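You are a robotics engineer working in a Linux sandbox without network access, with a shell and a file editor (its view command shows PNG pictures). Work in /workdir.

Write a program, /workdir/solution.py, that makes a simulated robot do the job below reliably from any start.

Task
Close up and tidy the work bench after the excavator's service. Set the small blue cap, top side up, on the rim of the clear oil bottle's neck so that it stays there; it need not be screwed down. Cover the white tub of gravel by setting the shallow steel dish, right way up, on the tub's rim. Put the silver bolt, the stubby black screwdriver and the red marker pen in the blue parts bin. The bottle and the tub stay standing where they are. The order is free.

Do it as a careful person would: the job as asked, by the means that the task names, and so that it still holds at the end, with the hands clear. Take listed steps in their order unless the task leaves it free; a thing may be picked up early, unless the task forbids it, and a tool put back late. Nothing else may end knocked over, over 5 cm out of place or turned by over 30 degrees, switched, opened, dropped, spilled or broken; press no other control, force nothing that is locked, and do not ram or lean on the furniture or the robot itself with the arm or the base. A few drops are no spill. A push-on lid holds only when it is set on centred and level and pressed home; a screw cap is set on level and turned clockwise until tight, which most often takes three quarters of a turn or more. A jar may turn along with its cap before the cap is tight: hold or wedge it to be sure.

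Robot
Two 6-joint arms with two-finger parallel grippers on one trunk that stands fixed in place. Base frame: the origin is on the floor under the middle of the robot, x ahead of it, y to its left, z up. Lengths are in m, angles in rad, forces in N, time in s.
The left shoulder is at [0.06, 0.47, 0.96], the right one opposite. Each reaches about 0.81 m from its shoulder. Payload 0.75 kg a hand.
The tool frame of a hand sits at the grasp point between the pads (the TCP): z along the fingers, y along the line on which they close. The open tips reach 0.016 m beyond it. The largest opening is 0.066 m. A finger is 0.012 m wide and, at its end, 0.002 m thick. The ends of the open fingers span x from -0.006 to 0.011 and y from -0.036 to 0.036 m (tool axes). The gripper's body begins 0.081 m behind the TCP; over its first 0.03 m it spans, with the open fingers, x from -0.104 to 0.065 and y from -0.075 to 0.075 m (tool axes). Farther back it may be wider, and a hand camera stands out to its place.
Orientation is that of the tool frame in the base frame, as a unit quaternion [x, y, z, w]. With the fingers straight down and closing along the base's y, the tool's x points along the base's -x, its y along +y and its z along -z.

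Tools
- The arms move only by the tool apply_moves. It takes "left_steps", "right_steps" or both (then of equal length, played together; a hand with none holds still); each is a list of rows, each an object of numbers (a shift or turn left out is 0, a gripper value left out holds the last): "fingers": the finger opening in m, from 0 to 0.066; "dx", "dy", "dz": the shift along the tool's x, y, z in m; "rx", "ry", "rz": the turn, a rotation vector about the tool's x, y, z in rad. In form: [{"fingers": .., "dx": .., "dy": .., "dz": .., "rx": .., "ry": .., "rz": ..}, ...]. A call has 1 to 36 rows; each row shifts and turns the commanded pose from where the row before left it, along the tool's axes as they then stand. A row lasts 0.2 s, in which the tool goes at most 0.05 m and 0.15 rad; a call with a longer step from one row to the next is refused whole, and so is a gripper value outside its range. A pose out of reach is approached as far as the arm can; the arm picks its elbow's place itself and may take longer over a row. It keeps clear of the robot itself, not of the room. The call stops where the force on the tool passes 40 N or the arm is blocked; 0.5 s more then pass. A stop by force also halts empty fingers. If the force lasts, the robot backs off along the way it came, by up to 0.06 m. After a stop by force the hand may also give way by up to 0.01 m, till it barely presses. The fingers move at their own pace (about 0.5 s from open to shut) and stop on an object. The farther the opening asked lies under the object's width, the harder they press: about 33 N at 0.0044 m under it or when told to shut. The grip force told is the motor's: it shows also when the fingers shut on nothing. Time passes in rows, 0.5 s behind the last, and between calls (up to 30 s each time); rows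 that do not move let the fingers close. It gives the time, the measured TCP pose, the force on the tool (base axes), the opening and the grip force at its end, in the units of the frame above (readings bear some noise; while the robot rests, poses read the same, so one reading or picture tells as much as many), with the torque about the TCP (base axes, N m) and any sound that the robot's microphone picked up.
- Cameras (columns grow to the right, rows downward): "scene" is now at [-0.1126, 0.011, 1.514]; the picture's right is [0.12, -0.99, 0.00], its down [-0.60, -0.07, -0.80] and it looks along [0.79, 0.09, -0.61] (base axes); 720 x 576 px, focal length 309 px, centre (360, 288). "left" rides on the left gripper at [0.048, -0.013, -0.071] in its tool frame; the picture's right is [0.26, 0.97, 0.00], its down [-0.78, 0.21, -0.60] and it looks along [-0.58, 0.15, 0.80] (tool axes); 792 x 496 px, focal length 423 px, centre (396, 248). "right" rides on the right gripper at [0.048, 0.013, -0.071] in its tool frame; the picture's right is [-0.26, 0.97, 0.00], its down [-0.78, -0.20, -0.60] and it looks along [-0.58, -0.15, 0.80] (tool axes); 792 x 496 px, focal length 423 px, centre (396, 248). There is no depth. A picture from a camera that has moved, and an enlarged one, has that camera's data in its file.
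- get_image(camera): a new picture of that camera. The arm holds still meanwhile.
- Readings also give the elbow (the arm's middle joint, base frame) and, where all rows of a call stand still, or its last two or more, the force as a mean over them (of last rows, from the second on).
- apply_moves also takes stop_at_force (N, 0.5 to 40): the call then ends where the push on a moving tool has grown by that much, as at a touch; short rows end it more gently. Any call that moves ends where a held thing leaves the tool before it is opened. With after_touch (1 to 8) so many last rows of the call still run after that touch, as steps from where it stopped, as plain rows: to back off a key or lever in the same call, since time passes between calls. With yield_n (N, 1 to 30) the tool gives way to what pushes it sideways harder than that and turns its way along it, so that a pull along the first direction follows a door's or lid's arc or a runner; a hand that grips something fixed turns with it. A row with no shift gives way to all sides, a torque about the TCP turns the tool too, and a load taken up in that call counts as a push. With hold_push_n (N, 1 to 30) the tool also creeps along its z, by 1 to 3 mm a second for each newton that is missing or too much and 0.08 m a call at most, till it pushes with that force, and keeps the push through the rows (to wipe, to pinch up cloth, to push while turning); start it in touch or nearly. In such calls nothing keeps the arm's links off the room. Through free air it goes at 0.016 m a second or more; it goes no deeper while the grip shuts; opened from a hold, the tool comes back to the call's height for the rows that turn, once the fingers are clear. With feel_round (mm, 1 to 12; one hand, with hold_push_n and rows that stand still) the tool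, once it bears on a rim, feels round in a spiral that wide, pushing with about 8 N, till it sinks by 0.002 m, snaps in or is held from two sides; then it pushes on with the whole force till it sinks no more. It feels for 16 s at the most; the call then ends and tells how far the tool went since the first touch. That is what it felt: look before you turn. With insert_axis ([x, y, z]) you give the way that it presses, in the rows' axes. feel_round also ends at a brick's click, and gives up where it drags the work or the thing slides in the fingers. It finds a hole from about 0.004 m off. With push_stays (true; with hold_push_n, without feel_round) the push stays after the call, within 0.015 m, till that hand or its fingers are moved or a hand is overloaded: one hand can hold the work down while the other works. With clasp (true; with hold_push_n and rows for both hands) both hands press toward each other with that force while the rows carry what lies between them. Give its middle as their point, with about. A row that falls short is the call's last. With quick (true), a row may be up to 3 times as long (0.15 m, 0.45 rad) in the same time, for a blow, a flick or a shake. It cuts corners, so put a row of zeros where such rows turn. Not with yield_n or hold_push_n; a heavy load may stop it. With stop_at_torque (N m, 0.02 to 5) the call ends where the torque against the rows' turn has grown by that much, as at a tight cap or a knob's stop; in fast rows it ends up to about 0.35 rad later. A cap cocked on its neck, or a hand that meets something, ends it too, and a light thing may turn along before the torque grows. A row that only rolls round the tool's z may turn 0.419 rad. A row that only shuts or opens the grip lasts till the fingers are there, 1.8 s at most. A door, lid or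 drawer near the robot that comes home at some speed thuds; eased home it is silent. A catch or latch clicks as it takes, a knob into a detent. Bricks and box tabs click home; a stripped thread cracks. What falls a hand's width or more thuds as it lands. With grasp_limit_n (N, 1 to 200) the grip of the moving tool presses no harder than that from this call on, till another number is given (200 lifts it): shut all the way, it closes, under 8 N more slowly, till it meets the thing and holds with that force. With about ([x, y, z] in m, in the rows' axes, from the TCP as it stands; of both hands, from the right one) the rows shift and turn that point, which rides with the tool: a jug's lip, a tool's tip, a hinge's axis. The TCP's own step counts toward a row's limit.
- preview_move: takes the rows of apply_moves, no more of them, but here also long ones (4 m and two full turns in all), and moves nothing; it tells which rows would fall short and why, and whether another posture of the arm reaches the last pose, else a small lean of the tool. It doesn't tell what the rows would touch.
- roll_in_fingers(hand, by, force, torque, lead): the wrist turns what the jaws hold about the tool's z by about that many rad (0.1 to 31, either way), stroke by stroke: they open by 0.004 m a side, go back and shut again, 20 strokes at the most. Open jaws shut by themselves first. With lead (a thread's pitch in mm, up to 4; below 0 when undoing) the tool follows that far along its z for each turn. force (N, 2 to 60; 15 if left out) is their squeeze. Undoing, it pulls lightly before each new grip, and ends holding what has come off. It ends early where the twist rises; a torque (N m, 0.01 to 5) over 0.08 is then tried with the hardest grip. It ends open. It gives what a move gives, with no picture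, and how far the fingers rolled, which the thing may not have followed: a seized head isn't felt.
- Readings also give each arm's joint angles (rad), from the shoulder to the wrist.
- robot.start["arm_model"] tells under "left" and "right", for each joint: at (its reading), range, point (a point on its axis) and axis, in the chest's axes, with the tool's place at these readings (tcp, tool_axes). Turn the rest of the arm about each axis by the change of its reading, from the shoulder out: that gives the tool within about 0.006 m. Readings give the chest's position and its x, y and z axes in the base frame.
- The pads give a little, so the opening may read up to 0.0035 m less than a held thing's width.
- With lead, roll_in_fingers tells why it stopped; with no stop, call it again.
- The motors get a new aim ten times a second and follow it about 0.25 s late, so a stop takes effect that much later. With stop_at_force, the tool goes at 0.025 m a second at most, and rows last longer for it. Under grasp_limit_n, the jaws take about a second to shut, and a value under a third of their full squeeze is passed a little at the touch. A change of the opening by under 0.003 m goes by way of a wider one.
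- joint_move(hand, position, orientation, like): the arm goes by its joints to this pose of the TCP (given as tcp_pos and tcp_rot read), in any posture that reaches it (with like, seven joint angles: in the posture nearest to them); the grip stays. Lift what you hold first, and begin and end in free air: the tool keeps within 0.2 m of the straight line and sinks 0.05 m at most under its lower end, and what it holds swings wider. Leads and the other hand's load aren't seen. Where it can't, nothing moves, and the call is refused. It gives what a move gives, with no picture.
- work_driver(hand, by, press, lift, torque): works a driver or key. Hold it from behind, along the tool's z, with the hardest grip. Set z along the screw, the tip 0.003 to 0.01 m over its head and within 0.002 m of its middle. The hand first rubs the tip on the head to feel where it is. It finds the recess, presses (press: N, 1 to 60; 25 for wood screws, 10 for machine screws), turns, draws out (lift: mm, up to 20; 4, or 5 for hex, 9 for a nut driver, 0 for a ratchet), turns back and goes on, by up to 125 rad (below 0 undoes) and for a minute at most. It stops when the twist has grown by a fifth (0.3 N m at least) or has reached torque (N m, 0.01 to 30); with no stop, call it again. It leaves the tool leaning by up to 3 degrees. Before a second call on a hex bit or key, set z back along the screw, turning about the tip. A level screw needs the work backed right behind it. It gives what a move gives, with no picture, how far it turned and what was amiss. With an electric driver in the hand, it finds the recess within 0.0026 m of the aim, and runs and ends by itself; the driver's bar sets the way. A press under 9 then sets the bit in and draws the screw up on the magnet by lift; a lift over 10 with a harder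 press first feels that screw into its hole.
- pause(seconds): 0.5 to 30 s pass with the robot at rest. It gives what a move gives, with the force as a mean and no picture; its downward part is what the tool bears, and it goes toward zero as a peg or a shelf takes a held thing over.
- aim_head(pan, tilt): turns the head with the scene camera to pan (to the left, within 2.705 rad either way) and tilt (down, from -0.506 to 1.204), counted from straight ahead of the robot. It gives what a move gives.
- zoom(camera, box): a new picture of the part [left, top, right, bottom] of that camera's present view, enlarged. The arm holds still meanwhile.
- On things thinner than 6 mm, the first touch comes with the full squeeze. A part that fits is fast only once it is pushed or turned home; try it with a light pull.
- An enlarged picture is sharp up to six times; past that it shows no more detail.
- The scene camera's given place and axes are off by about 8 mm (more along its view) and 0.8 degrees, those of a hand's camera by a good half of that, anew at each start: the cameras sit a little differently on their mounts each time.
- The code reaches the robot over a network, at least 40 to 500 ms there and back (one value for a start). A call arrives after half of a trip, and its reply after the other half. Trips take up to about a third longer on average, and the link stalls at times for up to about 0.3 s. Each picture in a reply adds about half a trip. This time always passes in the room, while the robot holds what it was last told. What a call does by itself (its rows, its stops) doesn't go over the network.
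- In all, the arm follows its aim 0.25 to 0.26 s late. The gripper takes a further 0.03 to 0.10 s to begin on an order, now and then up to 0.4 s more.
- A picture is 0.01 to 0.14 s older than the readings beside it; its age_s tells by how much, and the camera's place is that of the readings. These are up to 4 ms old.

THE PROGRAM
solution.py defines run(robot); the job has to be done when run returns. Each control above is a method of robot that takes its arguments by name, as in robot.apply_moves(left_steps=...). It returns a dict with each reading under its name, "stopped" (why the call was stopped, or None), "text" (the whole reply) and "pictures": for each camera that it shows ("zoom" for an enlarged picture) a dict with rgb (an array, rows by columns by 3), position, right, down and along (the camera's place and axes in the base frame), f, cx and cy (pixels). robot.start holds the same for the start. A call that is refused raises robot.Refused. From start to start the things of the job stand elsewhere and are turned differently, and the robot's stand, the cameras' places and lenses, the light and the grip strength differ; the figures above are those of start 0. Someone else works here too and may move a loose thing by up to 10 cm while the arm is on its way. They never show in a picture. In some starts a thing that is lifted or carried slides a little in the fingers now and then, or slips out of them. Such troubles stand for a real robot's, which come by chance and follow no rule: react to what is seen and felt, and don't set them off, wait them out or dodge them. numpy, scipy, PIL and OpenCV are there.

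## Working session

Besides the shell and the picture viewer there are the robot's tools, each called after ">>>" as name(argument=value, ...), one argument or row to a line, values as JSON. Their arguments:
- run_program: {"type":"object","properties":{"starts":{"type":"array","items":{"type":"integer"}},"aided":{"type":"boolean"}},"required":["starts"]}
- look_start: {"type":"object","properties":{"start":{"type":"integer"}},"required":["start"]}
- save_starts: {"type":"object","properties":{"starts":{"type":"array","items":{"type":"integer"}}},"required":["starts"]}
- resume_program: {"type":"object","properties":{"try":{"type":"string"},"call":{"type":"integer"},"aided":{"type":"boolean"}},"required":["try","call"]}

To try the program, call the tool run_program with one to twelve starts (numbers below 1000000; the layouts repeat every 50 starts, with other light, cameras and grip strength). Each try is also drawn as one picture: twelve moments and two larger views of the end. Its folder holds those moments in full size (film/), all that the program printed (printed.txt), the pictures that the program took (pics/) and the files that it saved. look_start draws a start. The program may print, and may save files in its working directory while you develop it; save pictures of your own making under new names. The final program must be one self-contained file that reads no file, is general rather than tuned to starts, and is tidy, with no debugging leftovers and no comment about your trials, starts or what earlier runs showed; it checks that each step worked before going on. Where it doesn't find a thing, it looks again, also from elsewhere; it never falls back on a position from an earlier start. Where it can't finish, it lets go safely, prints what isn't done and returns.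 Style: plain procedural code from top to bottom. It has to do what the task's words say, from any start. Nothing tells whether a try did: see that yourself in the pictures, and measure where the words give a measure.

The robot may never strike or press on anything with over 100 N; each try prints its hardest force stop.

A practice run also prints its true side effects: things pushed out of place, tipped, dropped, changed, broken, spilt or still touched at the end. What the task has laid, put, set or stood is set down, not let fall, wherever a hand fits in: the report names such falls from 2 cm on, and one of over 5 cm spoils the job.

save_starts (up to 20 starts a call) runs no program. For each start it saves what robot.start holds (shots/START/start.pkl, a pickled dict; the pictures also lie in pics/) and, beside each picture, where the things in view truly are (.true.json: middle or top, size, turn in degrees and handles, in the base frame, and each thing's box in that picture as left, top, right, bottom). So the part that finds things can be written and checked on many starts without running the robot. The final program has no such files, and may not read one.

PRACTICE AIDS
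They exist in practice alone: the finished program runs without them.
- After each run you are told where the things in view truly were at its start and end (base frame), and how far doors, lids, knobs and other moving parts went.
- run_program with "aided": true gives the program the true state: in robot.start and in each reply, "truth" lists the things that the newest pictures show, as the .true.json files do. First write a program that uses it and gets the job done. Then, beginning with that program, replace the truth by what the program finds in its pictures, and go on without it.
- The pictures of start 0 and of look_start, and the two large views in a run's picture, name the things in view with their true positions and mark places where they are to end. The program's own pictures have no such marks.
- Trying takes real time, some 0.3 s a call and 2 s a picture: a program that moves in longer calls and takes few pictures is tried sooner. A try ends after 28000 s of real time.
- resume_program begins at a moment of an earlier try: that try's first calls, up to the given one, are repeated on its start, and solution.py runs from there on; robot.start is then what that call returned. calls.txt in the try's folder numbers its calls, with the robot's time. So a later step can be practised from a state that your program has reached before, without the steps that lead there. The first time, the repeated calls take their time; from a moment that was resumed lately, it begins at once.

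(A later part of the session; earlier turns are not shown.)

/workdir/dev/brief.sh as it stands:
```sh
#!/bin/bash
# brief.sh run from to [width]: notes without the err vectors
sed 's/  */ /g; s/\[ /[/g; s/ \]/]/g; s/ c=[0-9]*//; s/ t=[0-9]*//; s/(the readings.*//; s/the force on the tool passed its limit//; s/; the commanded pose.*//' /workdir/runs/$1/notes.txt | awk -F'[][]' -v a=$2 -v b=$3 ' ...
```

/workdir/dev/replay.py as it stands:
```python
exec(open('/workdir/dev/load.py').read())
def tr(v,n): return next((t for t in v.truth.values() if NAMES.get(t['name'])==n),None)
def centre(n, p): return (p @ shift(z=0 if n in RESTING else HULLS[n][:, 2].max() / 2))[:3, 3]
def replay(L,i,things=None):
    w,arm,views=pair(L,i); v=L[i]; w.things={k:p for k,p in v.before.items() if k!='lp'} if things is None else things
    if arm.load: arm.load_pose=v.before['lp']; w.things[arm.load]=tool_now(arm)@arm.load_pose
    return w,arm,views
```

View /workdir/runs/041_start212/film.png

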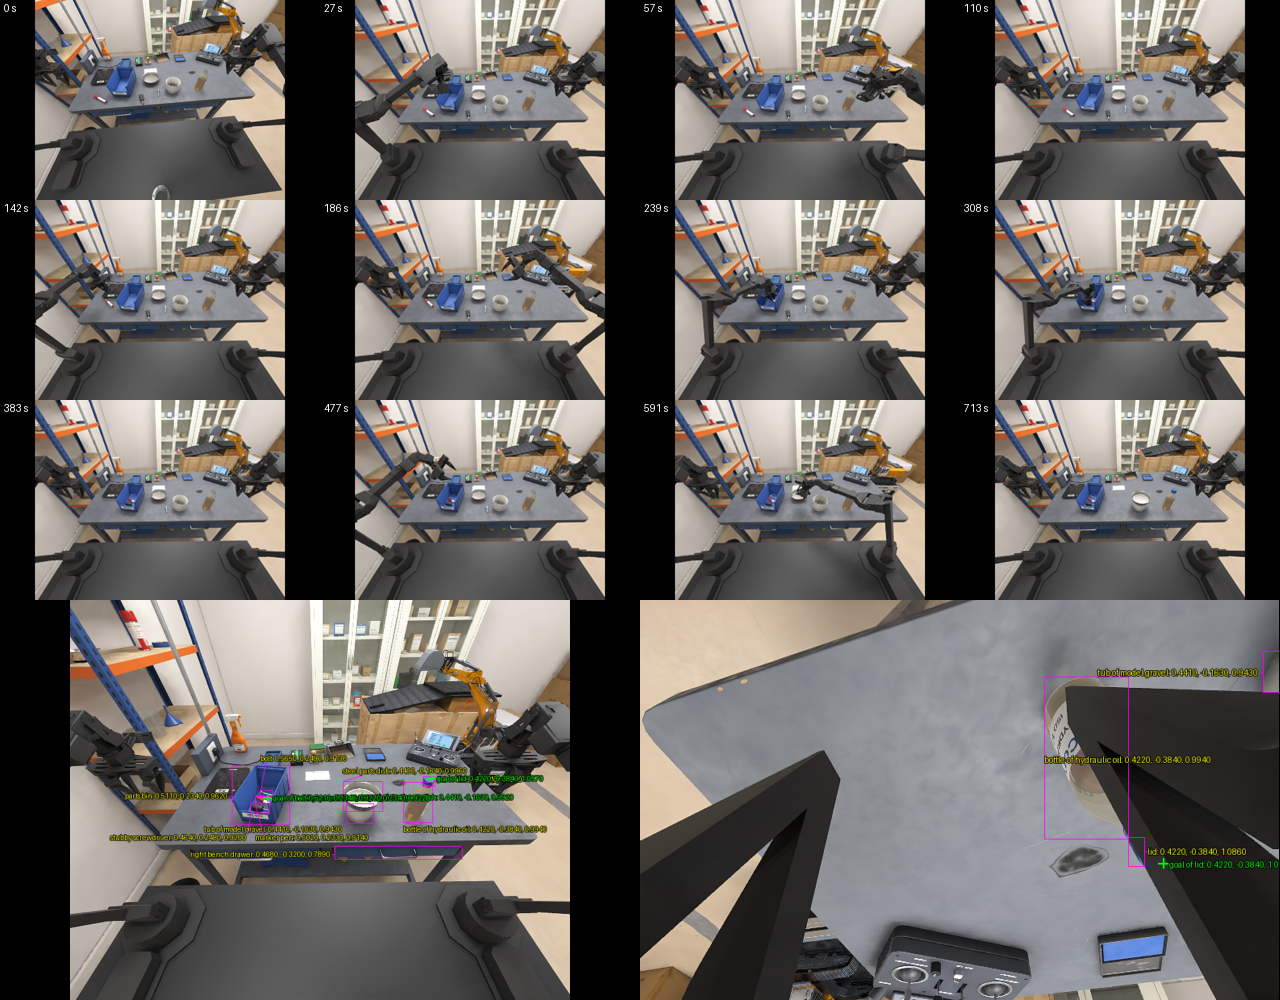

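>>> run_program(
  starts=[252,254,256,258,259,261,263,265,266,268,269,271],
  aided=true,
)

```text
start 252: the program ran to its end; ended at 527 s after 251 calls; force stops 0; side effects: none; picture: runs/042_start252/film.png
truly, at the start (base frame, m): lid middle [0.54, -0.5, 0.908], turned -90.0 degrees; bottle of hydraulic oil middle [0.405, -0.352, 0.994], turned -82.0 degrees; steel parts dish middle [0.62, -0.04, 0.921], turned -90.0 degrees; tub of model gravel middle [0.515, -0.214, 0.943], turned 100.0 degrees; marker pen middle [0.381, 0.328, 0.909], turned -110.0 degrees; parts bin middle [0.67, 0.18, 0.962], turned -5.0 degrees; stubby screwdriver middle [0.423, 0.043, 0.916], turned 178.0 degrees; bolt middle [0.401, -0.139, 0.909], turned 128.0 degrees; kitchen scale tare button middle [0.634, 0.355, 0.919], slid to -0.0 (shut 0.0, open 0.002); right bench drawer middle [0.518, -0.37, 0.789], slid to 0.0 (shut 0.0, open 0.34)
truly, at the end (base frame, m): lid middle [0.405, -0.352, 1.086], turned -39.0 degrees; bottle of hydraulic oil middle [0.405, -0.352, 0.994], turned -82.0 degrees; steel parts dish middle [0.514, -0.217, 0.996], turned -134.0 degrees; tub of model gravel middle [0.515, -0.214, 0.943], turned 100.0 degrees; marker pen middle [0.64, 0.205, 0.913], turned -3.0 degrees; parts bin middle [0.641, 0.197, 0.962], turned -4.0 degrees; bolt middle [0.676, 0.251, 0.91], turned 176.0 degrees; right bench drawer middle [0.518, -0.37, 0.789], slid to 0.0 (shut 0.0, open 0.34)
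truly, parts that move: kitchen scale tare button slides from 0 (shut) to 2 (open) mm: -0 at the start, -0 to -0 on the way, -0 at the end; right bench drawer slides from 0 (shut) to 340 (open) mm: 0 at the start, 0 to 0 on the way, 0 at the end; left bench drawer slides from 0 (shut) to 340 (open) mm: 0 at the start, 0 to 0 on the way, 0 at the end; charger start key slides from 0 (shut) to 2 (open) mm: -0 at the start, -0 to -0 on the way, -0 at the end; right stick sideways turns from 0 (shut) to 25 (open) degrees: -0 at the start, -0 to -0 on the way, -0 at the end; left stick sideways turns from 0 (shut) to 25 (open) degrees: -0 at the start, -0 to -0 on the way, -0 at the end; transmitter power switch slides from -12 (shut) to 0 (open) mm: -0 at the start, -0 to -0 on the way, -0 at the end
[251 t=526 c=243] end: real 1388 views 113

start 254: the program ran to its end; ended at 390 s after 205 calls; force stops 0; side effects: none; picture: runs/042_start254/film.png
truly, at the start (base frame, m): lid middle [0.49, -0.35, 0.908], turned -90.0 degrees; bottle of hydraulic oil middle [0.335, -0.176, 0.994], turned 46.0 degrees; steel parts dish middle [0.57, 0.11, 0.921], turned -90.0 degrees; tub of model gravel middle [0.503, -0.077, 0.943], turned 114.0 degrees; marker pen middle [0.433, 0.487, 0.909], turned 151.0 degrees; parts bin middle [0.438, 0.299, 0.962], turned -85.0 degrees; stubby screwdriver middle [0.35, 0.151, 0.916], turned 76.0 degrees; bolt middle [0.356, 0.021, 0.909], turned -88.0 degrees
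truly, at the end (base frame, m): lid middle [0.335, -0.176, 1.086], turned 28.0 degrees; bottle of hydraulic oil middle [0.335, -0.176, 0.994], turned 46.0 degrees; steel parts dish middle [0.505, -0.078, 0.996], turned -144.0 degrees; tub of model gravel middle [0.503, -0.077, 0.943], turned 114.0 degrees; marker pen middle [0.386, 0.296, 0.913], turned 96.0 degrees; parts bin middle [0.438, 0.299, 0.962], turned -85.0 degrees; stubby screwdriver middle [0.437, 0.3, 0.92], turned -93.0 degrees; bolt middle [0.48, 0.282, 0.911], turned 96.0 degrees; left bench drawer middle [0.468, 0.365, 0.789], slid to 0.0 (shut 0.0, open 0.34)
truly, parts that move: left bench drawer slides from 0 (shut) to 340 (open) mm: 0 at the start, 0 to 0 on the way, 0 at the end; kitchen scale tare button slides from 0 (shut) to 2 (open) mm: -0 at the start, -0 to -0 on the way, -0 at the end; charger start key slides from 0 (shut) to 2 (open) mm: -0 at the start, -0 to -0 on the way, -0 at the end; right bench drawer slides from 0 (shut) to 340 (open) mm: 0 at the start, 0 to 0 on the way, 0 at the end; oil flow dial turns from -120 (shut) to 120 (open) degrees: 0 at the start, 0 to 0 on the way, 0 at the end; transmitter power switch slides from -12 (shut) to 0 (open) mm: -0 at the start, -0 to -0 on the way, -0 at the end; right stick turns from 0 (shut) to 25 (open) degrees: 0 at the start, 0 to 0 on the way, 0 at the end; right stick sideways turns from 0 (shut) to 25 (open) degrees: -0 at the start, -0 to -0 on the way, -0 at the end
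[205 t=389 c=110] end: real 919 views 91

start 256: the program ran to its end; ended at 554 s after 246 calls; force stops 0; side effects: none; picture: runs/042_start256/film.png
truly, at the start (base frame, m): lid middle [0.49, -0.4, 0.908], turned -90.0 degrees; bottle of hydraulic oil middle [0.44, -0.235, 0.994], turned -74.0 degrees; steel parts dish middle [0.559, 0.066, 0.921], turned -72.0 degrees; tub of model gravel middle [0.49, -0.1, 0.943], turned -90.0 degrees; marker pen middle [0.399, 0.557, 0.909], turned -24.0 degrees; parts bin middle [0.427, 0.358, 0.962], turned -164.0 degrees; stubby screwdriver middle [0.393, 0.015, 0.916], turned 103.0 degrees; bolt middle [0.321, 0.032, 0.909], turned -97.0 degrees
truly, at the end (base frame, m): lid middle [0.44, -0.235, 1.086], turned 139.0 degrees; bottle of hydraulic oil middle [0.44, -0.235, 0.994], turned -74.0 degrees; steel parts dish middle [0.49, -0.101, 0.996], turned -111.0 degrees; tub of model gravel middle [0.49, -0.1, 0.943], turned -90.0 degrees; parts bin middle [0.427, 0.358, 0.962], turned -164.0 degrees; stubby screwdriver middle [0.41, 0.429, 0.92], turned 180.0 degrees; left bench drawer middle [0.468, 0.315, 0.789], slid to 0.0 (shut 0.0, open 0.34)
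truly, parts that move: left bench drawer slides from 0 (shut) to 340 (open) mm: 0 at the start, 0 to 0 on the way, 0 at the end; charger start key slides from 0 (shut) to 2 (open) mm: -0 at the start, -0 to -0 on the way, -0 at the end; kitchen scale tare button slides from 0 (shut) to 2 (open) mm: -0 at the start, -0 to -0 on the way, -0 at the end; right bench drawer slides from 0 (shut) to 340 (open) mm: 0 at the start, 0 to 0 on the way, 0 at the end; oil flow dial turns from -120 (shut) to 120 (open) degrees: 0 at the start, 0 to 0 on the way, 0 at the end; transmitter power switch slides from -12 (shut) to 0 (open) mm: -0 at the start, -0 to -0 on the way, -0 at the end; right stick turns from 0 (shut) to 25 (open) degrees: 0 at the start, 0 to 0 on the way, 0 at the end; right stick sideways turns from 0 (shut) to 25 (open) degrees: -0 at the start, -0 to -0 on the way, -0 at the end
[115 t=281 c=80] Setback: the left arm was stopped: stopped in row 1 (left hand): the held thing left the tool; the commanded pose is now the measured one.
[246 t=550 c=130] end: real 1142 views 107

start 258: the program ran to its end; ended at 401 s after 206 calls; force stops 0; side effects: none; picture: runs/042_start258/film.png
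truly, at the start (base frame, m): lid middle [0.49, -0.25, 0.908], turned -90.0 degrees; bottle of hydraulic oil middle [0.461, -0.097, 0.994], turned 78.0 degrees; steel parts dish middle [0.592, 0.199, 0.921], turned -176.0 degrees; tub of model gravel middle [0.544, 0.036, 0.943], turned 82.0 degrees; marker pen middle [0.354, 0.449, 0.909], turned -77.0 degrees; parts bin middle [0.562, 0.404, 0.962], turned 72.0 degrees; stubby screwdriver middle [0.324, 0.227, 0.916], turned 98.0 degrees; bolt middle [0.434, 0.17, 0.909], turned -115.0 degrees
truly, at the end (base frame, m): lid middle [0.461, -0.097, 1.086], turned -124.0 degrees; bottle of hydraulic oil middle [0.461, -0.097, 0.994], turned 78.0 degrees; steel parts dish middle [0.544, 0.035, 0.996], turned 145.0 degrees; tub of model gravel middle [0.544, 0.036, 0.943], turned 82.0 degrees; parts bin middle [0.562, 0.404, 0.962], turned 72.0 degrees; stubby screwdriver middle [0.607, 0.394, 0.92], turned -118.0 degrees; left bench drawer middle [0.468, 0.465, 0.789], slid to 0.0 (shut 0.0, open 0.34)
truly, parts that move: left bench drawer slides from 0 (shut) to 340 (open) mm: 0 at the start, 0 to 0 on the way, 0 at the end; kitchen scale tare button slides from 0 (shut) to 2 (open) mm: -0 at the start, -0 to -0 on the way, -0 at the end; charger start key slides from 0 (shut) to 2 (open) mm: -0 at the start, -0 to -0 on the way, -0 at the end; oil flow dial turns from -120 (shut) to 120 (open) degrees: 0 at the start, 0 to 0 on the way, 0 at the end; transmitter power switch slides from -12 (shut) to 0 (open) mm: -0 at the start, -0 to -0 on the way, -0 at the end; right stick turns from 0 (shut) to 25 (open) degrees: 0 at the start, 0 to 0 on the way, 0 at the end; right stick sideways turns from 0 (shut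) to 25 (open) degrees: -0 at the start, -0 to -0 on the way, -0 at the end; right track lever turns from 0 (shut) to 25 (open) degrees: 0 at the start, 0 to 0 on the way, 0 at the end
[206 t=400 c=121] end: real 1006 views 93

start 259: the program ran to its end; ended at 612 s after 264 calls; force stops 0; side effects: none; picture: runs/042_start259/film.png
truly, at the start (base frame, m): lid middle [0.49, -0.55, 0.908], turned -90.0 degrees; bottle of hydraulic oil middle [0.529, -0.434, 0.994], turned -85.0 degrees; steel parts dish middle [0.57, -0.09, 0.921], turned -90.0 degrees; tub of model gravel middle [0.43, -0.298, 0.943], turned -105.0 degrees; marker pen middle [0.367, 0.395, 0.909], turned 82.0 degrees; parts bin middle [0.486, 0.146, 0.962], turned 91.0 degrees; stubby screwdriver middle [0.341, 0.008, 0.916], turned -17.0 degrees; bolt middle [0.366, -0.187, 0.909], turned 164.0 degrees
truly, at the end (base frame, m): lid middle [0.529, -0.434, 1.086], turned -131.0 degrees; bottle of hydraulic oil middle [0.529, -0.434, 0.994], turned -85.0 degrees; steel parts dish middle [0.434, -0.301, 0.996], turned -174.0 degrees; tub of model gravel middle [0.43, -0.298, 0.943], turned -105.0 degrees; marker pen middle [0.471, 0.146, 0.913], turned 116.0 degrees; parts bin middle [0.486, 0.146, 0.962], turned 91.0 degrees; stubby screwdriver middle [0.553, 0.155, 0.92], turned 79.0 degrees; bolt middle [0.435, 0.118, 0.913], turned -91.0 degrees; right bench drawer middle [0.468, -0.42, 0.789], slid to 0.0 (shut 0.0, open 0.34)
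truly, parts that move: right bench drawer slides from 0 (shut) to 340 (open) mm: 0 at the start, 0 to 0 on the way, 0 at the end; left bench drawer slides from 0 (shut) to 340 (open) mm: 0 at the start, 0 to 0 on the way, 0 at the end; kitchen scale tare button slides from 0 (shut) to 2 (open) mm: -0 at the start, -0 to -0 on the way, -0 at the end; charger start key slides from 0 (shut) to 2 (open) mm: -0 at the start, -0 to -0 on the way, -0 at the end; oil flow dial turns from -120 (shut) to 120 (open) degrees: 0 at the start, 0 to 0 on the way, 0 at the end; transmitter power switch slides from -12 (shut) to 0 (open) mm: -0 at the start, -0 to -0 on the way, -0 at the end; right stick turns from 0 (shut) to 25 (open) degrees: 0 at the start, 0 to 0 on the way, 0 at the end; right stick sideways turns from 0 (shut) to 25 (open) degrees: -0 at the start, -0 to -0 on the way, -0 at the end
[264 t=609 c=164] end: real 1246 views 114

start 261: the program ran to its end; ended at 427 s after 202 calls; force stops 0; side effects: none; picture: runs/042_start261/film.png
truly, at the start (base frame, m): lid middle [0.54, -0.45, 0.908], turned -90.0 degrees; bottle of hydraulic oil middle [0.451, -0.294, 0.994], turned 51.0 degrees; steel parts dish middle [0.62, 0.01, 0.921], turned -90.0 degrees; tub of model gravel middle [0.598, -0.226, 0.943], turned 165.0 degrees; marker pen middle [0.409, 0.33, 0.909], turned 92.0 degrees; parts bin middle [0.57, 0.219, 0.962], turned -73.0 degrees; stubby screwdriver middle [0.41, 0.06, 0.916], turned -178.0 degrees; bolt middle [0.423, -0.062, 0.909], turned -66.0 degrees; kitchen scale tare button middle [0.634, 0.405, 0.919], slid to -0.0 (shut 0.0, open 0.002)
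truly, at the end (base frame, m): lid middle [0.451, -0.294, 1.086], turned 128.0 degrees; bottle of hydraulic oil middle [0.451, -0.294, 0.994], turned 51.0 degrees; steel parts dish middle [0.6, -0.227, 0.996], turned -148.0 degrees; tub of model gravel middle [0.598, -0.226, 0.943], turned 165.0 degrees; marker pen middle [0.525, 0.206, 0.913], turned 121.0 degrees; parts bin middle [0.57, 0.219, 0.962], turned -73.0 degrees; stubby screwdriver middle [0.596, 0.217, 0.92], turned 107.0 degrees; bolt middle [0.567, 0.248, 0.911], turned 95.0 degrees
truly, parts that move: kitchen scale tare button slides from 0 (shut) to 2 (open) mm: -0 at the start, -0 to -0 on the way, -0 at the end; left bench drawer slides from 0 (shut) to 340 (open) mm: 0 at the start, 0 to 0 on the way, 0 at the end; charger start key slides from 0 (shut) to 2 (open) mm: -0 at the start, -0 to -0 on the way, -0 at the end; right bench drawer slides from 0 (shut) to 340 (open) mm: 0 at the start, 0 to 0 on the way, 0 at the end; oil flow dial turns from -120 (shut) to 120 (open) degrees: 0 at the start, 0 to 0 on the way, 0 at the end; left stick sideways turns from 0 (shut) to 25 (open) degrees: -0 at the start, -0 to -0 on the way, -0 at the end; right stick turns from 0 (shut) to 25 (open) degrees: 0 at the start, 0 to 0 on the way, 0 at the end; right stick sideways turns from 0 (shut) to 25 (open) degrees: -0 at the start, -0 to -0 on the way, -0 at the end
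[202 t=426 c=105] end: real 953 views 91

start 263: the program ran to its end; ended at 479 s after 213 calls; force stops 0; side effects: none; picture: runs/042_start263/film.png
truly, at the start (base frame, m): lid middle [0.49, -0.4, 0.908], turned -90.0 degrees; bottle of hydraulic oil middle [0.517, -0.156, 0.994], turned -40.0 degrees; steel parts dish middle [0.59, 0.053, 0.921], turned -89.0 degrees; tub of model gravel middle [0.358, -0.128, 0.943], turned 129.0 degrees; marker pen middle [0.521, 0.376, 0.909], turned 21.0 degrees; parts bin middle [0.525, 0.235, 0.962], turned -87.0 degrees; stubby screwdriver middle [0.432, 0.066, 0.916], turned -2.0 degrees; bolt middle [0.341, 0.103, 0.909], turned 98.0 degrees; kitchen scale tare button middle [0.584, 0.455, 0.919], slid to -0.0 (shut 0.0, open 0.002); left bench drawer middle [0.468, 0.315, 0.789], slid to 0.0 (shut 0.0, open 0.34); kitchen scale middle [0.67, 0.51, 0.909], turned -90.0 degrees
truly, at the end (base frame, m): lid middle [0.517, -0.156, 1.086], turned -138.0 degrees; bottle of hydraulic oil middle [0.517, -0.156, 0.994], turned -40.0 degrees; steel parts dish middle [0.361, -0.129, 0.996], turned -131.0 degrees; tub of model gravel middle [0.358, -0.128, 0.943], turned 129.0 degrees; marker pen middle [0.515, 0.235, 0.912], turned 114.0 degrees; parts bin middle [0.525, 0.235, 0.962], turned -87.0 degrees; stubby screwdriver middle [0.469, 0.233, 0.92], turned 95.0 degrees; bolt middle [0.58, 0.212, 0.911], turned 97.0 degrees; left bench drawer middle [0.468, 0.315, 0.789], slid to 0.0 (shut 0.0, open 0.34); kitchen scale middle [0.67, 0.51, 0.909], turned -90.0 degrees
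truly, parts that move: kitchen scale tare button slides from 0 (shut) to 2 (open) mm: -0 at the start, -0 to -0 on the way, -0 at the end; left bench drawer slides from 0 (shut) to 340 (open) mm: 0 at the start, 0 to 0 on the way, 0 at the end; charger start key slides from 0 (shut) to 2 (open) mm: -0 at the start, -0 to -0 on the way, -0 at the end; right bench drawer slides from 0 (shut) to 340 (open) mm: 0 at the start, 0 to 0 on the way, 0 at the end; oil flow dial turns from -120 (shut) to 120 (open) degrees: 0 at the start, 0 to 0 on the way, 0 at the end; right stick turns from 0 (shut) to 25 (open) degrees: 0 at the start, 0 to 0 on the way, 0 at the end; right stick sideways turns from 0 (shut) to 25 (open) degrees: -0 at the start, -0 to -0 on the way, -0 at the end; right track lever turns from 0 (shut) to 25 (open) degrees: 0 at the start, 0 to 0 on the way, 0 at the end
[213 t=475 c=118] end: real 1051 views 94

start 265: the program ran to its end; ended at 375 s after 206 calls; force stops 0; side effects: none; picture: runs/042_start265/film.png
truly, at the start (base frame, m): lid middle [0.59, -0.45, 0.908], turned -90.0 degrees; bottle of hydraulic oil middle [0.456, -0.356, 0.994], turned -79.0 degrees; steel parts dish middle [0.675, -0.1, 0.921], turned -175.0 degrees; tub of model gravel middle [0.478, -0.145, 0.943], turned -25.0 degrees; marker pen middle [0.547, 0.461, 0.909], turned -117.0 degrees; parts bin middle [0.541, 0.222, 0.962], turned 179.0 degrees; stubby screwdriver middle [0.465, 0.052, 0.916], turned -1.0 degrees; bolt middle [0.475, -0.038, 0.909], turned 8.0 degrees
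truly, at the end (base frame, m): lid middle [0.456, -0.356, 1.086], turned -44.0 degrees; bottle of hydraulic oil middle [0.456, -0.356, 0.994], turned -79.0 degrees; steel parts dish middle [0.48, -0.145, 0.996], turned -177.0 degrees; tub of model gravel middle [0.478, -0.145, 0.943], turned -25.0 degrees; marker pen middle [0.543, 0.233, 0.913], turned 156.0 degrees; parts bin middle [0.541, 0.222, 0.962], turned 179.0 degrees; stubby screwdriver middle [0.546, 0.182, 0.92], turned -5.0 degrees; bolt middle [0.573, 0.279, 0.913], turned -3.0 degrees
truly, parts that move: kitchen scale tare button slides from 0 (shut) to 2 (open) mm: -0 at the start, -0 to -0 on the way, -0 at the end; left bench drawer slides from 0 (shut) to 340 (open) mm: 0 at the start, 0 to 0 on the way, 0 at the end; charger start key slides from 0 (shut) to 2 (open) mm: -0 at the start, -0 to -0 on the way, -0 at the end; right bench drawer slides from 0 (shut) to 340 (open) mm: 0 at the start, 0 to 0 on the way, 0 at the end; oil flow dial turns from -120 (shut) to 120 (open) degrees: 0 at the start, 0 to 0 on the way, 0 at the end; right stick turns from 0 (shut) to 25 (open) degrees: 0 at the start, 0 to 0 on the way, 0 at the end; right stick sideways turns from 0 (shut) to 25 (open) degrees: -0 at the start, -0 to -0 on the way, -0 at the end; left track lever turns from 0 (shut) to 25 (open) degrees: 0 at the start, 0 to 0 on the way, 0 at the end
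[206 t=374 c=130] end: real 961 views 91

start 266: the program ran to its end; ended at 551 s after 240 calls; force stops 0; side effects: none; picture: runs/042_start266/film.png
truly, at the start (base frame, m): lid middle [0.54, -0.35, 0.908], turned -90.0 degrees; bottle of hydraulic oil middle [0.405, -0.115, 0.994], turned 167.0 degrees; steel parts dish middle [0.624, 0.118, 0.921], turned -170.0 degrees; tub of model gravel middle [0.599, -0.163, 0.943], turned -54.0 degrees; marker pen middle [0.517, 0.497, 0.909], turned 30.0 degrees; parts bin middle [0.555, 0.298, 0.962], turned -91.0 degrees; stubby screwdriver middle [0.371, 0.17, 0.916], turned 98.0 degrees; bolt middle [0.46, 0.086, 0.909], turned -7.0 degrees; kitchen scale tare button middle [0.634, 0.505, 0.919], slid to -0.0 (shut 0.0, open 0.002); left bench drawer middle [0.518, 0.365, 0.789], slid to 0.0 (shut 0.0, open 0.34)
truly, at the end (base frame, m): lid middle [0.405, -0.115, 1.086], turned -145.0 degrees; bottle of hydraulic oil middle [0.405, -0.115, 0.994], turned 167.0 degrees; steel parts dish middle [0.602, -0.164, 0.996], turned 163.0 degrees; tub of model gravel middle [0.599, -0.163, 0.943], turned -54.0 degrees; marker pen middle [0.554, 0.299, 0.913], turned -91.0 degrees; parts bin middle [0.555, 0.298, 0.962], turned -91.0 degrees; stubby screwdriver middle [0.502, 0.291, 0.92], turned -95.0 degrees; bolt middle [0.592, 0.277, 0.913], turned -88.0 degrees; left bench drawer middle [0.518, 0.365, 0.789], slid to 0.0 (shut 0.0, open 0.34)
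truly, parts that move: kitchen scale tare button slides from 0 (shut) to 2 (open) mm: -0 at the start, -0 to -0 on the way, -0 at the end; left bench drawer slides from 0 (shut) to 340 (open) mm: 0 at the start, 0 to 0 on the way, 0 at the end; right bench drawer slides from 0 (shut) to 340 (open) mm: 0 at the start, 0 to 0 on the way, 0 at the end; charger start key slides from 0 (shut) to 2 (open) mm: -0 at the start, -0 to -0 on the way, -0 at the end; oil flow dial turns from -120 (shut) to 120 (open) degrees: 0 at the start, 0 to 0 on the way, 0 at the end; right stick turns from 0 (shut) to 25 (open) degrees: 0 at the start, 0 to 0 on the way, 0 at the end; right stick sideways turns from 0 (shut) to 25 (open) degrees: -0 at the start, -0 to -0 on the way, -0 at the end; left stick turns from 0 (shut) to 25 (open) degrees: 0 at the start, 0 to 0 on the way, 0 at the end
[240 t=547 c=133] end: real 1165 views 108

start 268: the program ran to its end; ended at 373 s after 198 calls; force stops 0; side effects: none; picture: runs/042_start268/film.png
truly, at the start (base frame, m): lid middle [0.44, -0.3, 0.908], turned -90.0 degrees; bottle of hydraulic oil middle [0.397, -0.121, 0.994], turned 89.0 degrees; steel parts dish middle [0.543, 0.154, 0.921], turned 6.0 degrees; tub of model gravel middle [0.458, -0.004, 0.943], turned 179.0 degrees; marker pen middle [0.318, 0.573, 0.909], turned -140.0 degrees; parts bin middle [0.457, 0.388, 0.962], turned -103.0 degrees; stubby screwdriver middle [0.312, 0.196, 0.916], turned -78.0 degrees; bolt middle [0.394, 0.117, 0.909], turned 41.0 degrees
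truly, at the end (base frame, m): lid middle [0.397, -0.121, 1.086], turned -23.0 degrees; bottle of hydraulic oil middle [0.397, -0.121, 0.994], turned 89.0 degrees; steel parts dish middle [0.459, -0.005, 0.996], turned -33.0 degrees; tub of model gravel middle [0.458, -0.004, 0.943], turned 179.0 degrees; marker pen middle [0.461, 0.389, 0.913], turned -104.0 degrees; parts bin middle [0.457, 0.388, 0.962], turned -103.0 degrees; bolt middle [0.502, 0.394, 0.913], turned -108.0 degrees; left bench drawer middle [0.418, 0.415, 0.789], slid to 0.0 (shut 0.0, open 0.34); kitchen scale middle [0.62, 0.61, 0.909], turned -90.0 degrees
truly, parts that move: kitchen scale tare button slides from 0 (shut) to 2 (open) mm: -0 at the start, -0 to -0 on the way, -0 at the end; left bench drawer slides from 0 (shut) to 340 (open) mm: 0 at the start, 0 to 0 on the way, 0 at the end; charger start key slides from 0 (shut) to 2 (open) mm: -0 at the start, -0 to -0 on the way, -0 at the end; right bench drawer slides from 0 (shut) to 340 (open) mm: 0 at the start, 0 to 0 on the way, 0 at the end; oil flow dial turns from -120 (shut) to 120 (open) degrees: 0 at the start, 0 to 0 on the way, 0 at the end; transmitter power switch slides from -12 (shut) to 0 (open) mm: -0 at the start, -0 to -0 on the way, -0 at the end; right stick turns from 0 (shut) to 25 (open) degrees: 0 at the start, 0 to 0 on the way, 0 at the end; right stick sideways turns from 0 (shut) to 25 (open) degrees: -0 at the start, -0 to -0 on the way, -0 at the end
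[198 t=372 c=123] end: real 960 views 90

start 269: the program ran to its end; ended at 495 s after 242 calls; force stops 0; side effects: none; picture: runs/042_start269/film.png
truly, at the start (base frame, m): lid middle [0.54, -0.4, 0.908], turned -90.0 degrees; bottle of hydraulic oil middle [0.576, -0.252, 0.994], turned -12.0 degrees; steel parts dish middle [0.646, 0.05, 0.921], turned -92.0 degrees; tub of model gravel middle [0.45, 0.0, 0.943], turned 95.0 degrees; marker pen middle [0.526, 0.554, 0.909], turned 150.0 degrees; parts bin middle [0.534, 0.281, 0.962], turned -78.0 degrees; stubby screwdriver middle [0.394, 0.12, 0.916], turned 165.0 degrees; bolt middle [0.507, 0.15, 0.909], turned 163.0 degrees; kitchen scale tare button middle [0.634, 0.455, 0.919], slid to -0.0 (shut 0.0, open 0.002)
truly, at the end (base frame, m): lid middle [0.576, -0.252, 1.086], turned -144.0 degrees; bottle of hydraulic oil middle [0.576, -0.252, 0.994], turned -12.0 degrees; steel parts dish middle [0.454, 0.002, 0.996], turned -109.0 degrees; tub of model gravel middle [0.45, 0.0, 0.943], turned 95.0 degrees; marker pen middle [0.485, 0.288, 0.913], turned -93.0 degrees; parts bin middle [0.501, 0.292, 0.962], turned -78.0 degrees; stubby screwdriver middle [0.551, 0.294, 0.92], turned 96.0 degrees; bolt middle [0.444, 0.308, 0.913], turned -81.0 degrees
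truly, parts that move: kitchen scale tare button slides from 0 (shut) to 2 (open) mm: -0 at the start, -0 to -0 on the way, -0 at the end; left bench drawer slides from 0 (shut) to 340 (open) mm: 0 at the start, 0 to 0 on the way, 0 at the end; charger start key slides from 0 (shut) to 2 (open) mm: -0 at the start, -0 to -0 on the way, -0 at the end; right bench drawer slides from 0 (shut) to 340 (open) mm: 0 at the start, 0 to 0 on the way, 0 at the end; right stick sideways turns from 0 (shut) to 25 (open) degrees: -0 at the start, -0 to -0 on the way, -0 at the end; left stick sideways turns from 0 (shut) to 25 (open) degrees: -0 at the start, -0 to -0 on the way, -0 at the end; oil flow dial turns from -120 (shut) to 120 (open) degrees: 0 at the start, 0 to 0 on the way, 0 at the end; transmitter power switch slides from -12 (shut) to 0 (open) mm: -0 at the start, -0 to -0 on the way, -0 at the end
[242 t=494 c=140] end: real 1106 views 105

start 271: the program ran to its end; ended at 527 s after 231 calls; force stops 0; side effects: none; picture: runs/042_start271/film.png
truly, at the start (base frame, m): lid middle [0.54, -0.4, 0.908], turned -90.0 degrees; bottle of hydraulic oil middle [0.504, -0.307, 0.994], turned 34.0 degrees; steel parts dish middle [0.62, 0.06, 0.921], turned -90.0 degrees; tub of model gravel middle [0.422, -0.161, 0.943], turned -34.0 degrees; marker pen middle [0.446, 0.43, 0.909], turned 75.0 degrees; parts bin middle [0.57, 0.247, 0.962], turned 100.0 degrees; stubby screwdriver middle [0.393, 0.191, 0.916], turned -70.0 degrees; bolt middle [0.41, -0.014, 0.909], turned 19.0 degrees; kitchen scale tare button middle [0.634, 0.455, 0.919], slid to -0.0 (shut 0.0, open 0.002)
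truly, at the end (base frame, m): lid middle [0.504, -0.307, 1.086], turned -146.0 degrees; bottle of hydraulic oil middle [0.504, -0.307, 0.994], turned 34.0 degrees; steel parts dish middle [0.422, -0.162, 0.996], turned -89.0 degrees; tub of model gravel middle [0.422, -0.161, 0.943], turned -34.0 degrees; parts bin middle [0.57, 0.247, 0.962], turned 100.0 degrees; stubby screwdriver middle [0.6, 0.252, 0.92], turned 87.0 degrees
truly, parts that move: kitchen scale tare button slides from 0 (shut) to 2 (open) mm: -0 at the start, -0 to -0 on the way, -0 at the end; left bench drawer slides from 0 (shut) to 340 (open) mm: 0 at the start, 0 to 0 on the way, 0 at the end; charger start key slides from 0 (shut) to 2 (open) mm: -0 at the start, -0 to -0 on the way, -0 at the end; right bench drawer slides from 0 (shut) to 340 (open) mm: 0 at the start, 0 to 0 on the way, 0 at the end; oil flow dial turns from -120 (shut) to 120 (open) degrees: 0 at the start, 0 to 0 on the way, 0 at the end; right stick turns from 0 (shut) to 25 (open) degrees: 0 at the start, 0 to 0 on the way, 0 at the end; right stick sideways turns from 0 (shut) to 25 (open) degrees: -0 at the start, -0 to -0 on the way, -0 at the end; right track lever turns from 0 (shut) to 25 (open) degrees: 0 at the start, 0 to 0 on the way, 0 at the end
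[231 t=524 c=142] end: real 1138 views 106
```

```bash
cd /workdir/dev; python final.py '042*' | cut -c1-200; cat final.py; ./brief.sh 042_start256 100 160 150 | grep -v "settle\|fingers"
```

```text
042_start252 mok sok bok | dish 3 z53 t0 | cap 0 z92 t0
042_start254 mok sok bok | dish 2 z53 t0 | cap 0 z92 t0
042_start256 mok sok bok | dish 1 z53 t0 | cap 0 z92 t0
042_start258 mok sok bok | dish 1 z53 t0 | cap 0 z92 t0
042_start259 mok sok bok | dish 5 z53 t0 | cap 0 z92 t0
042_start261 mok sok bok | dish 2 z53 t0 | cap 0 z92 t0
042_start263 mok sok bok | dish 3 z53 t0 | cap 0 z92 t0
042_start265 mok sok bok | dish 2 z53 t0 | cap 0 z92 t0
042_start266 mok sok bok | dish 3 z53 t0 | cap 0 z92 t0
042_start268 mok sok bok | dish 1 z53 t0 | cap 0 z92 t0
042_start269 mok sok bok | dish 4 z53 t0 | cap 0 z92 t0
042_start271 mok sok bok | dish 1 z53 t0 | cap 0 z92 t0
exec(open('/workdir/dev/replay.py').read())
import os
# last true state of each thing, in the bin's frame
for run in [os.path.basename(p) for pat in sys.argv[1:] for p in sorted(glob.glob('/workdir/runs/'+pat))]:
    v=readlog(run)[-1]; B=np.linalg.inv(true_pose(tr(v,'bin'))); s=run
    for n in ('marker','screwdriver','bolt'):
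        p=carried(B,np.array([tr(v,n)['centre']]))[0]; s+=' %s%s'%(n[0],'ok' if abs(p[0])<.11 and abs(p[1])<.07 and p[2]<.03 else ' BAD %s'%p)
    for a,b in (('dish','tub'),('cap','bottle')):
        d=np.subtract(tr(v,a)['centre'],tr(v,b)['centre'])*1000; s+=' | %s %.0f z%.0f t%s'%(a,length(d[:2]),d[2],tr(v,a)['tilt'])
    print(s)
[102] look 45 tcp [328. 40. 1036.] gap 19.4 | bolt 0.28/1.0 0.21/1.0 moved 0.1mm 1d err [5.6 1.3 -1.7] z 909 tilt 0 
[106] look 47 tcp [326. 39. 946.] gap 19.4 | bolt 0.16/0.8 0.18/0.6 moved 0.0mm 0d err [5.6 1.3 -1.7] z 909 tilt 0 
[109] look 49 tcp [326. 39. 921.] gap 19.4 | bolt 0.11/1.0 0.06/0.2 moved 1.4mm 1d err [4.4 1.9 -1.7] z 909 tilt 0 
[114] look 51 tcp [325. 39. 943.] gap 8.3 | bin 0.00/0.0 0.01/0.6 moved 0.0mm 0d err [7.2 1.6 0.5] z 962 tilt 0 | bolt 0.06/0.4 0.02/0.2 moved 0.9mm 1
[115] TEXT stopped in row 1 (left hand): the held thing left the tool
[115] Setback: the left arm was stopped: stopped in row 1 (left hand): the held thing left the tool
[146] stock set() {'marker': True, 'screwdriver': True, 'bolt': False, 'dish': False, 'cap': False}
[146] PLAN bolt left bin g0 cost 0.79 worst 0.53 lean 13.00
[150] look 61 tcp [325. 31. 1035.] gap 19.5 | bolt 0.11/0.3 0.21/1.0 moved 0.0mm 0d err [6.2 1.2 -1.7] z 909 tilt 0 
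[154] look 63 tcp [327. 29. 944.] gap 19.5 | bolt 0.19/1.0 0.17/0.7 moved 0.3mm 1d err [6.3 1.5 -1.7] z 909 tilt 0 
[158] look 65 tcp [327. 32. 921.] gap 19.5 | bolt 0.04/1.0 0.07/0.4 moved 0.0mm 0d err [6.3 1.5 -1.7] z 909 tilt 0 
```

```bash
cd /workdir/dev; cat parts/30_calib.py; cmp ../solution.py ../runs/042_start271/solution.py && echo same
```

```text
# ---------------------------------------------------------------- cameras and calibration
# The given places of the cameras and the arms' readings are off by up to centimetres. The cloudy
# pattern of the bench top is matched between the scene camera and the hand cameras, and those
# errors are solved for.

MAP_STEP = 0.0015
MAP_GRID = lattice(np.arange(0.15, 0.95, MAP_STEP), np.arange(-0.85, 0.85, MAP_STEP), BENCH)[:, :, 0]
PATCH = 12
MATCHES_KEPT = 48
SCENE_SPREAD = np.repeat([0.008, 0.014], 3)
# An arm's errors: six joint offsets, the shift of its base, the shift and turn of its camera.
ARM_SPREAD = np.r_[0.012, 0.006, 0.006, np.repeat([0.035, 0.005], 3), 0.003, 0.003, 0.008, np.full(3, 0.006)]


def new_view(picture):
    axes = np.array([picture["right"], picture["down"], picture["along"]], float).T
    return SimpleNamespace(rgb=picture["rgb"], f=picture["f"], arm=None, bench=None,
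                           centre=np.array([picture["cx"], picture["cy"]]) - 0.5,
                           pose=make_pose(picture["position"], Rotation.from_matrix(axes)))


def scene_camera(world):
    return world.scene_given @ nudge(world.scene_error)


def hand_camera(arm, joints):
    return true_tool(arm, joints) @ arm.mount @ nudge(arm.error[9:])


def shows_bench(view, points):
    near = length(points - view.pose[:3, 3]) < 3.5 * (view.pose[2, 3] - BENCH)
    return near & in_frame(view, project(view, points))


def bench_pattern(view, grid):
    """The fine pattern of the bare bench top at the grid's points, and where the view shows it."""
    bare = shows_bench(view, grid)
    blur = max(0.4 * view.f * MAP_STEP / np.median(length(grid[bare] - view.pose[:3, 3])), 0.3)
    colour = np.log(sample(cv2.GaussianBlur(view.rgb.astype(np.float32), (0, 0), blur), project(view, grid)) + 5)
    light = colour.mean(-1)
    slope = np.hypot(*np.gradient(cv2.GaussianBlur(light, (0, 0), 1.0)))
    bare &= (light > np.log(50)) & (light < np.log(250)) & (slope < 0.02)
    bare &= np.abs(colour[..., 2] - colour[..., 0] - 0.1) < 0.35
    bare = cv2.erode(bare.astype(np.float32), np.ones((5, 5)))

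    def local_mean(values, size):
        return cv2.GaussianBlur(values * bare, (0, 0), size) / (cv2.GaussianBlur(bare, (0, 0), size) + 1e-6)

    pattern = (local_mean(light, 0.8) - local_mean(light, 3)) * bare
    return pattern / (np.sqrt(local_mean(pattern ** 2, 5)) + 1e-3), bare


def peak_offset(before, peak, after):
    return 0.5 * (before - after) / np.minimum(before - 2 * peak + after, -1e-9)


def mapped_to_bench(world, points):
    """The map is drawn by the scene camera's given pose; this is where its points really lie."""
    return meet_level(scene_camera(world), carried(np.linalg.inv(world.scene_given), points), BENCH)


def match_bench(world, view, reach):
    """Lines of sight of a hand view, each with the point of the bench map that it shows."""
    shown = np.argwhere(shows_bench(view, mapped_to_bench(world, MAP_GRID[::8, ::8]))) * 8
    if len(shown) < 60:
        return None
    low, high = shown.min(0), shown.max(0)
    grid = mapped_to_bench(world, MAP_GRID[low[0]:high[0] + 1, low[1]:high[1] + 1])
    pattern, bare = bench_pattern(view, grid)
    bench_map = np.pad(world.bench_map, reach)[low[0]:, low[1]:]
    stride = int(np.clip(np.sqrt(bare.sum() / 350), 5, 20))
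    cover = cv2.blur(bare, (2 * PATCH, 2 * PATCH))[PATCH:-PATCH:stride, PATCH:-PATCH:stride]
    cells, found = [], []
    for i, j in np.argwhere(cover > 0.65) * stride:
        patch = pattern[i:i + 2 * PATCH, j:j + 2 * PATCH]
        area = bench_map[i:i + 2 * (PATCH + reach), j:j + 2 * (PATCH + reach)]
        match = cv2.matchTemplate(area, patch, cv2.TM_CCORR) / (np.sum(patch ** 2) + 1e-6)
        a, b = np.unravel_index(match.argmax(), match.shape)
        if match[a, b] > 0.3 and 0 < min(a, b) and max(a, b) < 2 * reach:
            cells.append((i + PATCH, j + PATCH))
            found.append((i + PATCH - reach + a + peak_offset(*match[a - 1:a + 2, b]),
                          j + PATCH - reach + b + peak_offset(*match[a, b - 1:b + 2])))
    if len(cells) < 20:
        return None
    cells, found = np.array(cells), np.array(found)
    agree = np.flatnonzero(cv2.findHomography(cells.astype(float), found, cv2.RANSAC, 1.5, maxIters=5000)[1])
    if len(agree) < max(20, (0.5 if reach < PATCH else 0.12) * len(cells)):
        return None
    kept = agree[np.linspace(0, len(agree) - 1, MATCHES_KEPT).astype(int)]
    return SimpleNamespace(joints=view.joints, weight=min(np.sqrt(len(agree)) * stride / 140, 1),
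                           directions=sight(view, project(view, grid[tuple(cells[kept].T)])),
                           points=MAP_GRID[low[0], low[1], :2] + found[kept] * MAP_STEP)


def calibrate(world, arms, with_scene=False):
    """Fit the errors of these arms, and maybe of the scene camera, to all bench matches so far."""
    data = [{key: np.array([vars(seen)[key] for seen in arm.sightings])
             for key in ("joints", "directions", "points", "weight")} for arm in arms]
    spread = np.concatenate([ARM_SPREAD] * len(arms) + [SCENE_SPREAD] * with_scene)

    def misfit(scaled):
        errors = scaled * spread
        if with_scene:
            world.scene_error = errors[-6:]
        parts = [scaled]
        for index, (arm, seen) in enumerate(zip(arms, data)):
            arm.error = errors[15 * index:15 * index + 15]
            points = meet_level(hand_camera(arm, seen["joints"]), seen["directions"], BENCH)
            mapped = meet_level(world.scene_given, carried(np.linalg.inv(scene_camera(world)), points), BENCH)
            miss = (mapped[..., :2] - seen["points"]) / 0.001
            tamed = miss / (1 + length(miss)[..., None] ** 2) ** 0.25
            parts.append((tamed * seen["weight"][:, None, None]).ravel())
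        return np.concatenate(parts)

    start = np.concatenate([arm.error for arm in arms] + [world.scene_error] * with_scene)
    misfit(least_squares(misfit, start / spread, ftol=1e-4, max_nfev=25).x)


def register(world, view, reach):
    """Match a hand view to the bench map and refine its arm's calibration by it."""
    view.pose = hand_camera(view.arm, view.joints)
    seen = match_bench(world, view, reach)
    if seen is not None:
        view.arm.sightings = [old for old in view.arm.sightings if old.joints is not view.joints] + [seen]
        calibrate(world, [view.arm])
        view.pose = hand_camera(view.arm, view.joints)


def bench_colour(view, usual=None):
    """The logarithm of the bench top's colour in this view. A camera's tint stays, its exposure varies."""
    points = MAP_GRID[100:400:4, 150:-150:4]
    colours = np.log(sample(view.rgb, project(view, points))[shows_bench(view, points)] + 8.0)
    if usual is None:
        return np.median(colours[(np.ptp(colours, axis=1) < 0.45) & (colours.mean(1) > 4.2)], 0)
    excess = colours - usual
    excess = excess[(np.ptp(excess, axis=1) < 0.07) & (excess.mean(1) > -0.5)]
    return usual + (np.median(excess) if len(excess) > 100 else 0)


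def arm_states(world):
    return {hand: (arm.joints, arm.gap) for hand, arm in world.arms.items()}


def check_reading(arm, tool):
    """Fit the offsets, one in base axes and one in tool axes, by which readings differ from the pictures' data."""
    check = np.c_[np.eye(3), arm.reading[:3, :3], tool[:3, 3] - arm.reading[:3, 3]]
    arm.reading_checks = np.vstack([arm.reading_checks, check])
    arm.reading_error = np.linalg.lstsq(arm.reading_checks[:, :6], arm.reading_checks[:, 6], rcond=None)[0]


def hand_view(world, arm):
    view = new_view(world.robot.get_image(camera=arm.hand)["pictures"][arm.hand])
    tool = view.pose @ np.linalg.inv(arm.mount)
    check_reading(arm, tool)
    view.joints = arm.joints = arm_joints(arm.hand, tool)
    view.arm, view.postures, view.pose = arm, arm_states(world), hand_camera(arm, view.joints)
    return view


def scene_view(world, box):
    view = new_view(world.robot.zoom(camera="scene", box=[float(side) for side in box])["pictures"]["zoom"])
    if world.scene_given is None:
        world.scene_given = view.pose
    view.postures, view.pose = arm_states(world), scene_camera(world)
    return view


def scene_close_up(world, points):
    """The scene camera's picture, enlarged as far as it still shows all these points."""
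    whole = new_view(world.robot.start["pictures"]["scene"])
    whole.pose, size = scene_camera(world), np.array(whole.rgb.shape[1::-1])
    pixels = project(whole, points)
    half = size / 2 * np.clip(np.max(np.ptp(pixels, axis=0) / size), 1 / 6, 1)
    middle = np.clip((pixels.min(0) + pixels.max(0)) / 2, half, size - half)
    return scene_view(world, np.r_[middle - half, middle + half])


def bench_view(world):
    """The whole bench from the scene camera, put together from six enlarged pictures."""
    rows, columns = world.robot.start["pictures"]["scene"]["rgb"].shape[:2]
    width, height = columns / 3, rows / 3
    tiles = [[scene_view(world, (i * width, (j + 0.5) * height, (i + 1) * width, (j + 1.5) * height))
              for i in range(3)] for j in range(2)]
    view = tiles[0][0]
    view.rgb = np.vstack([np.hstack([tile.rgb for tile in row]) for row in tiles])
    return view


same
```

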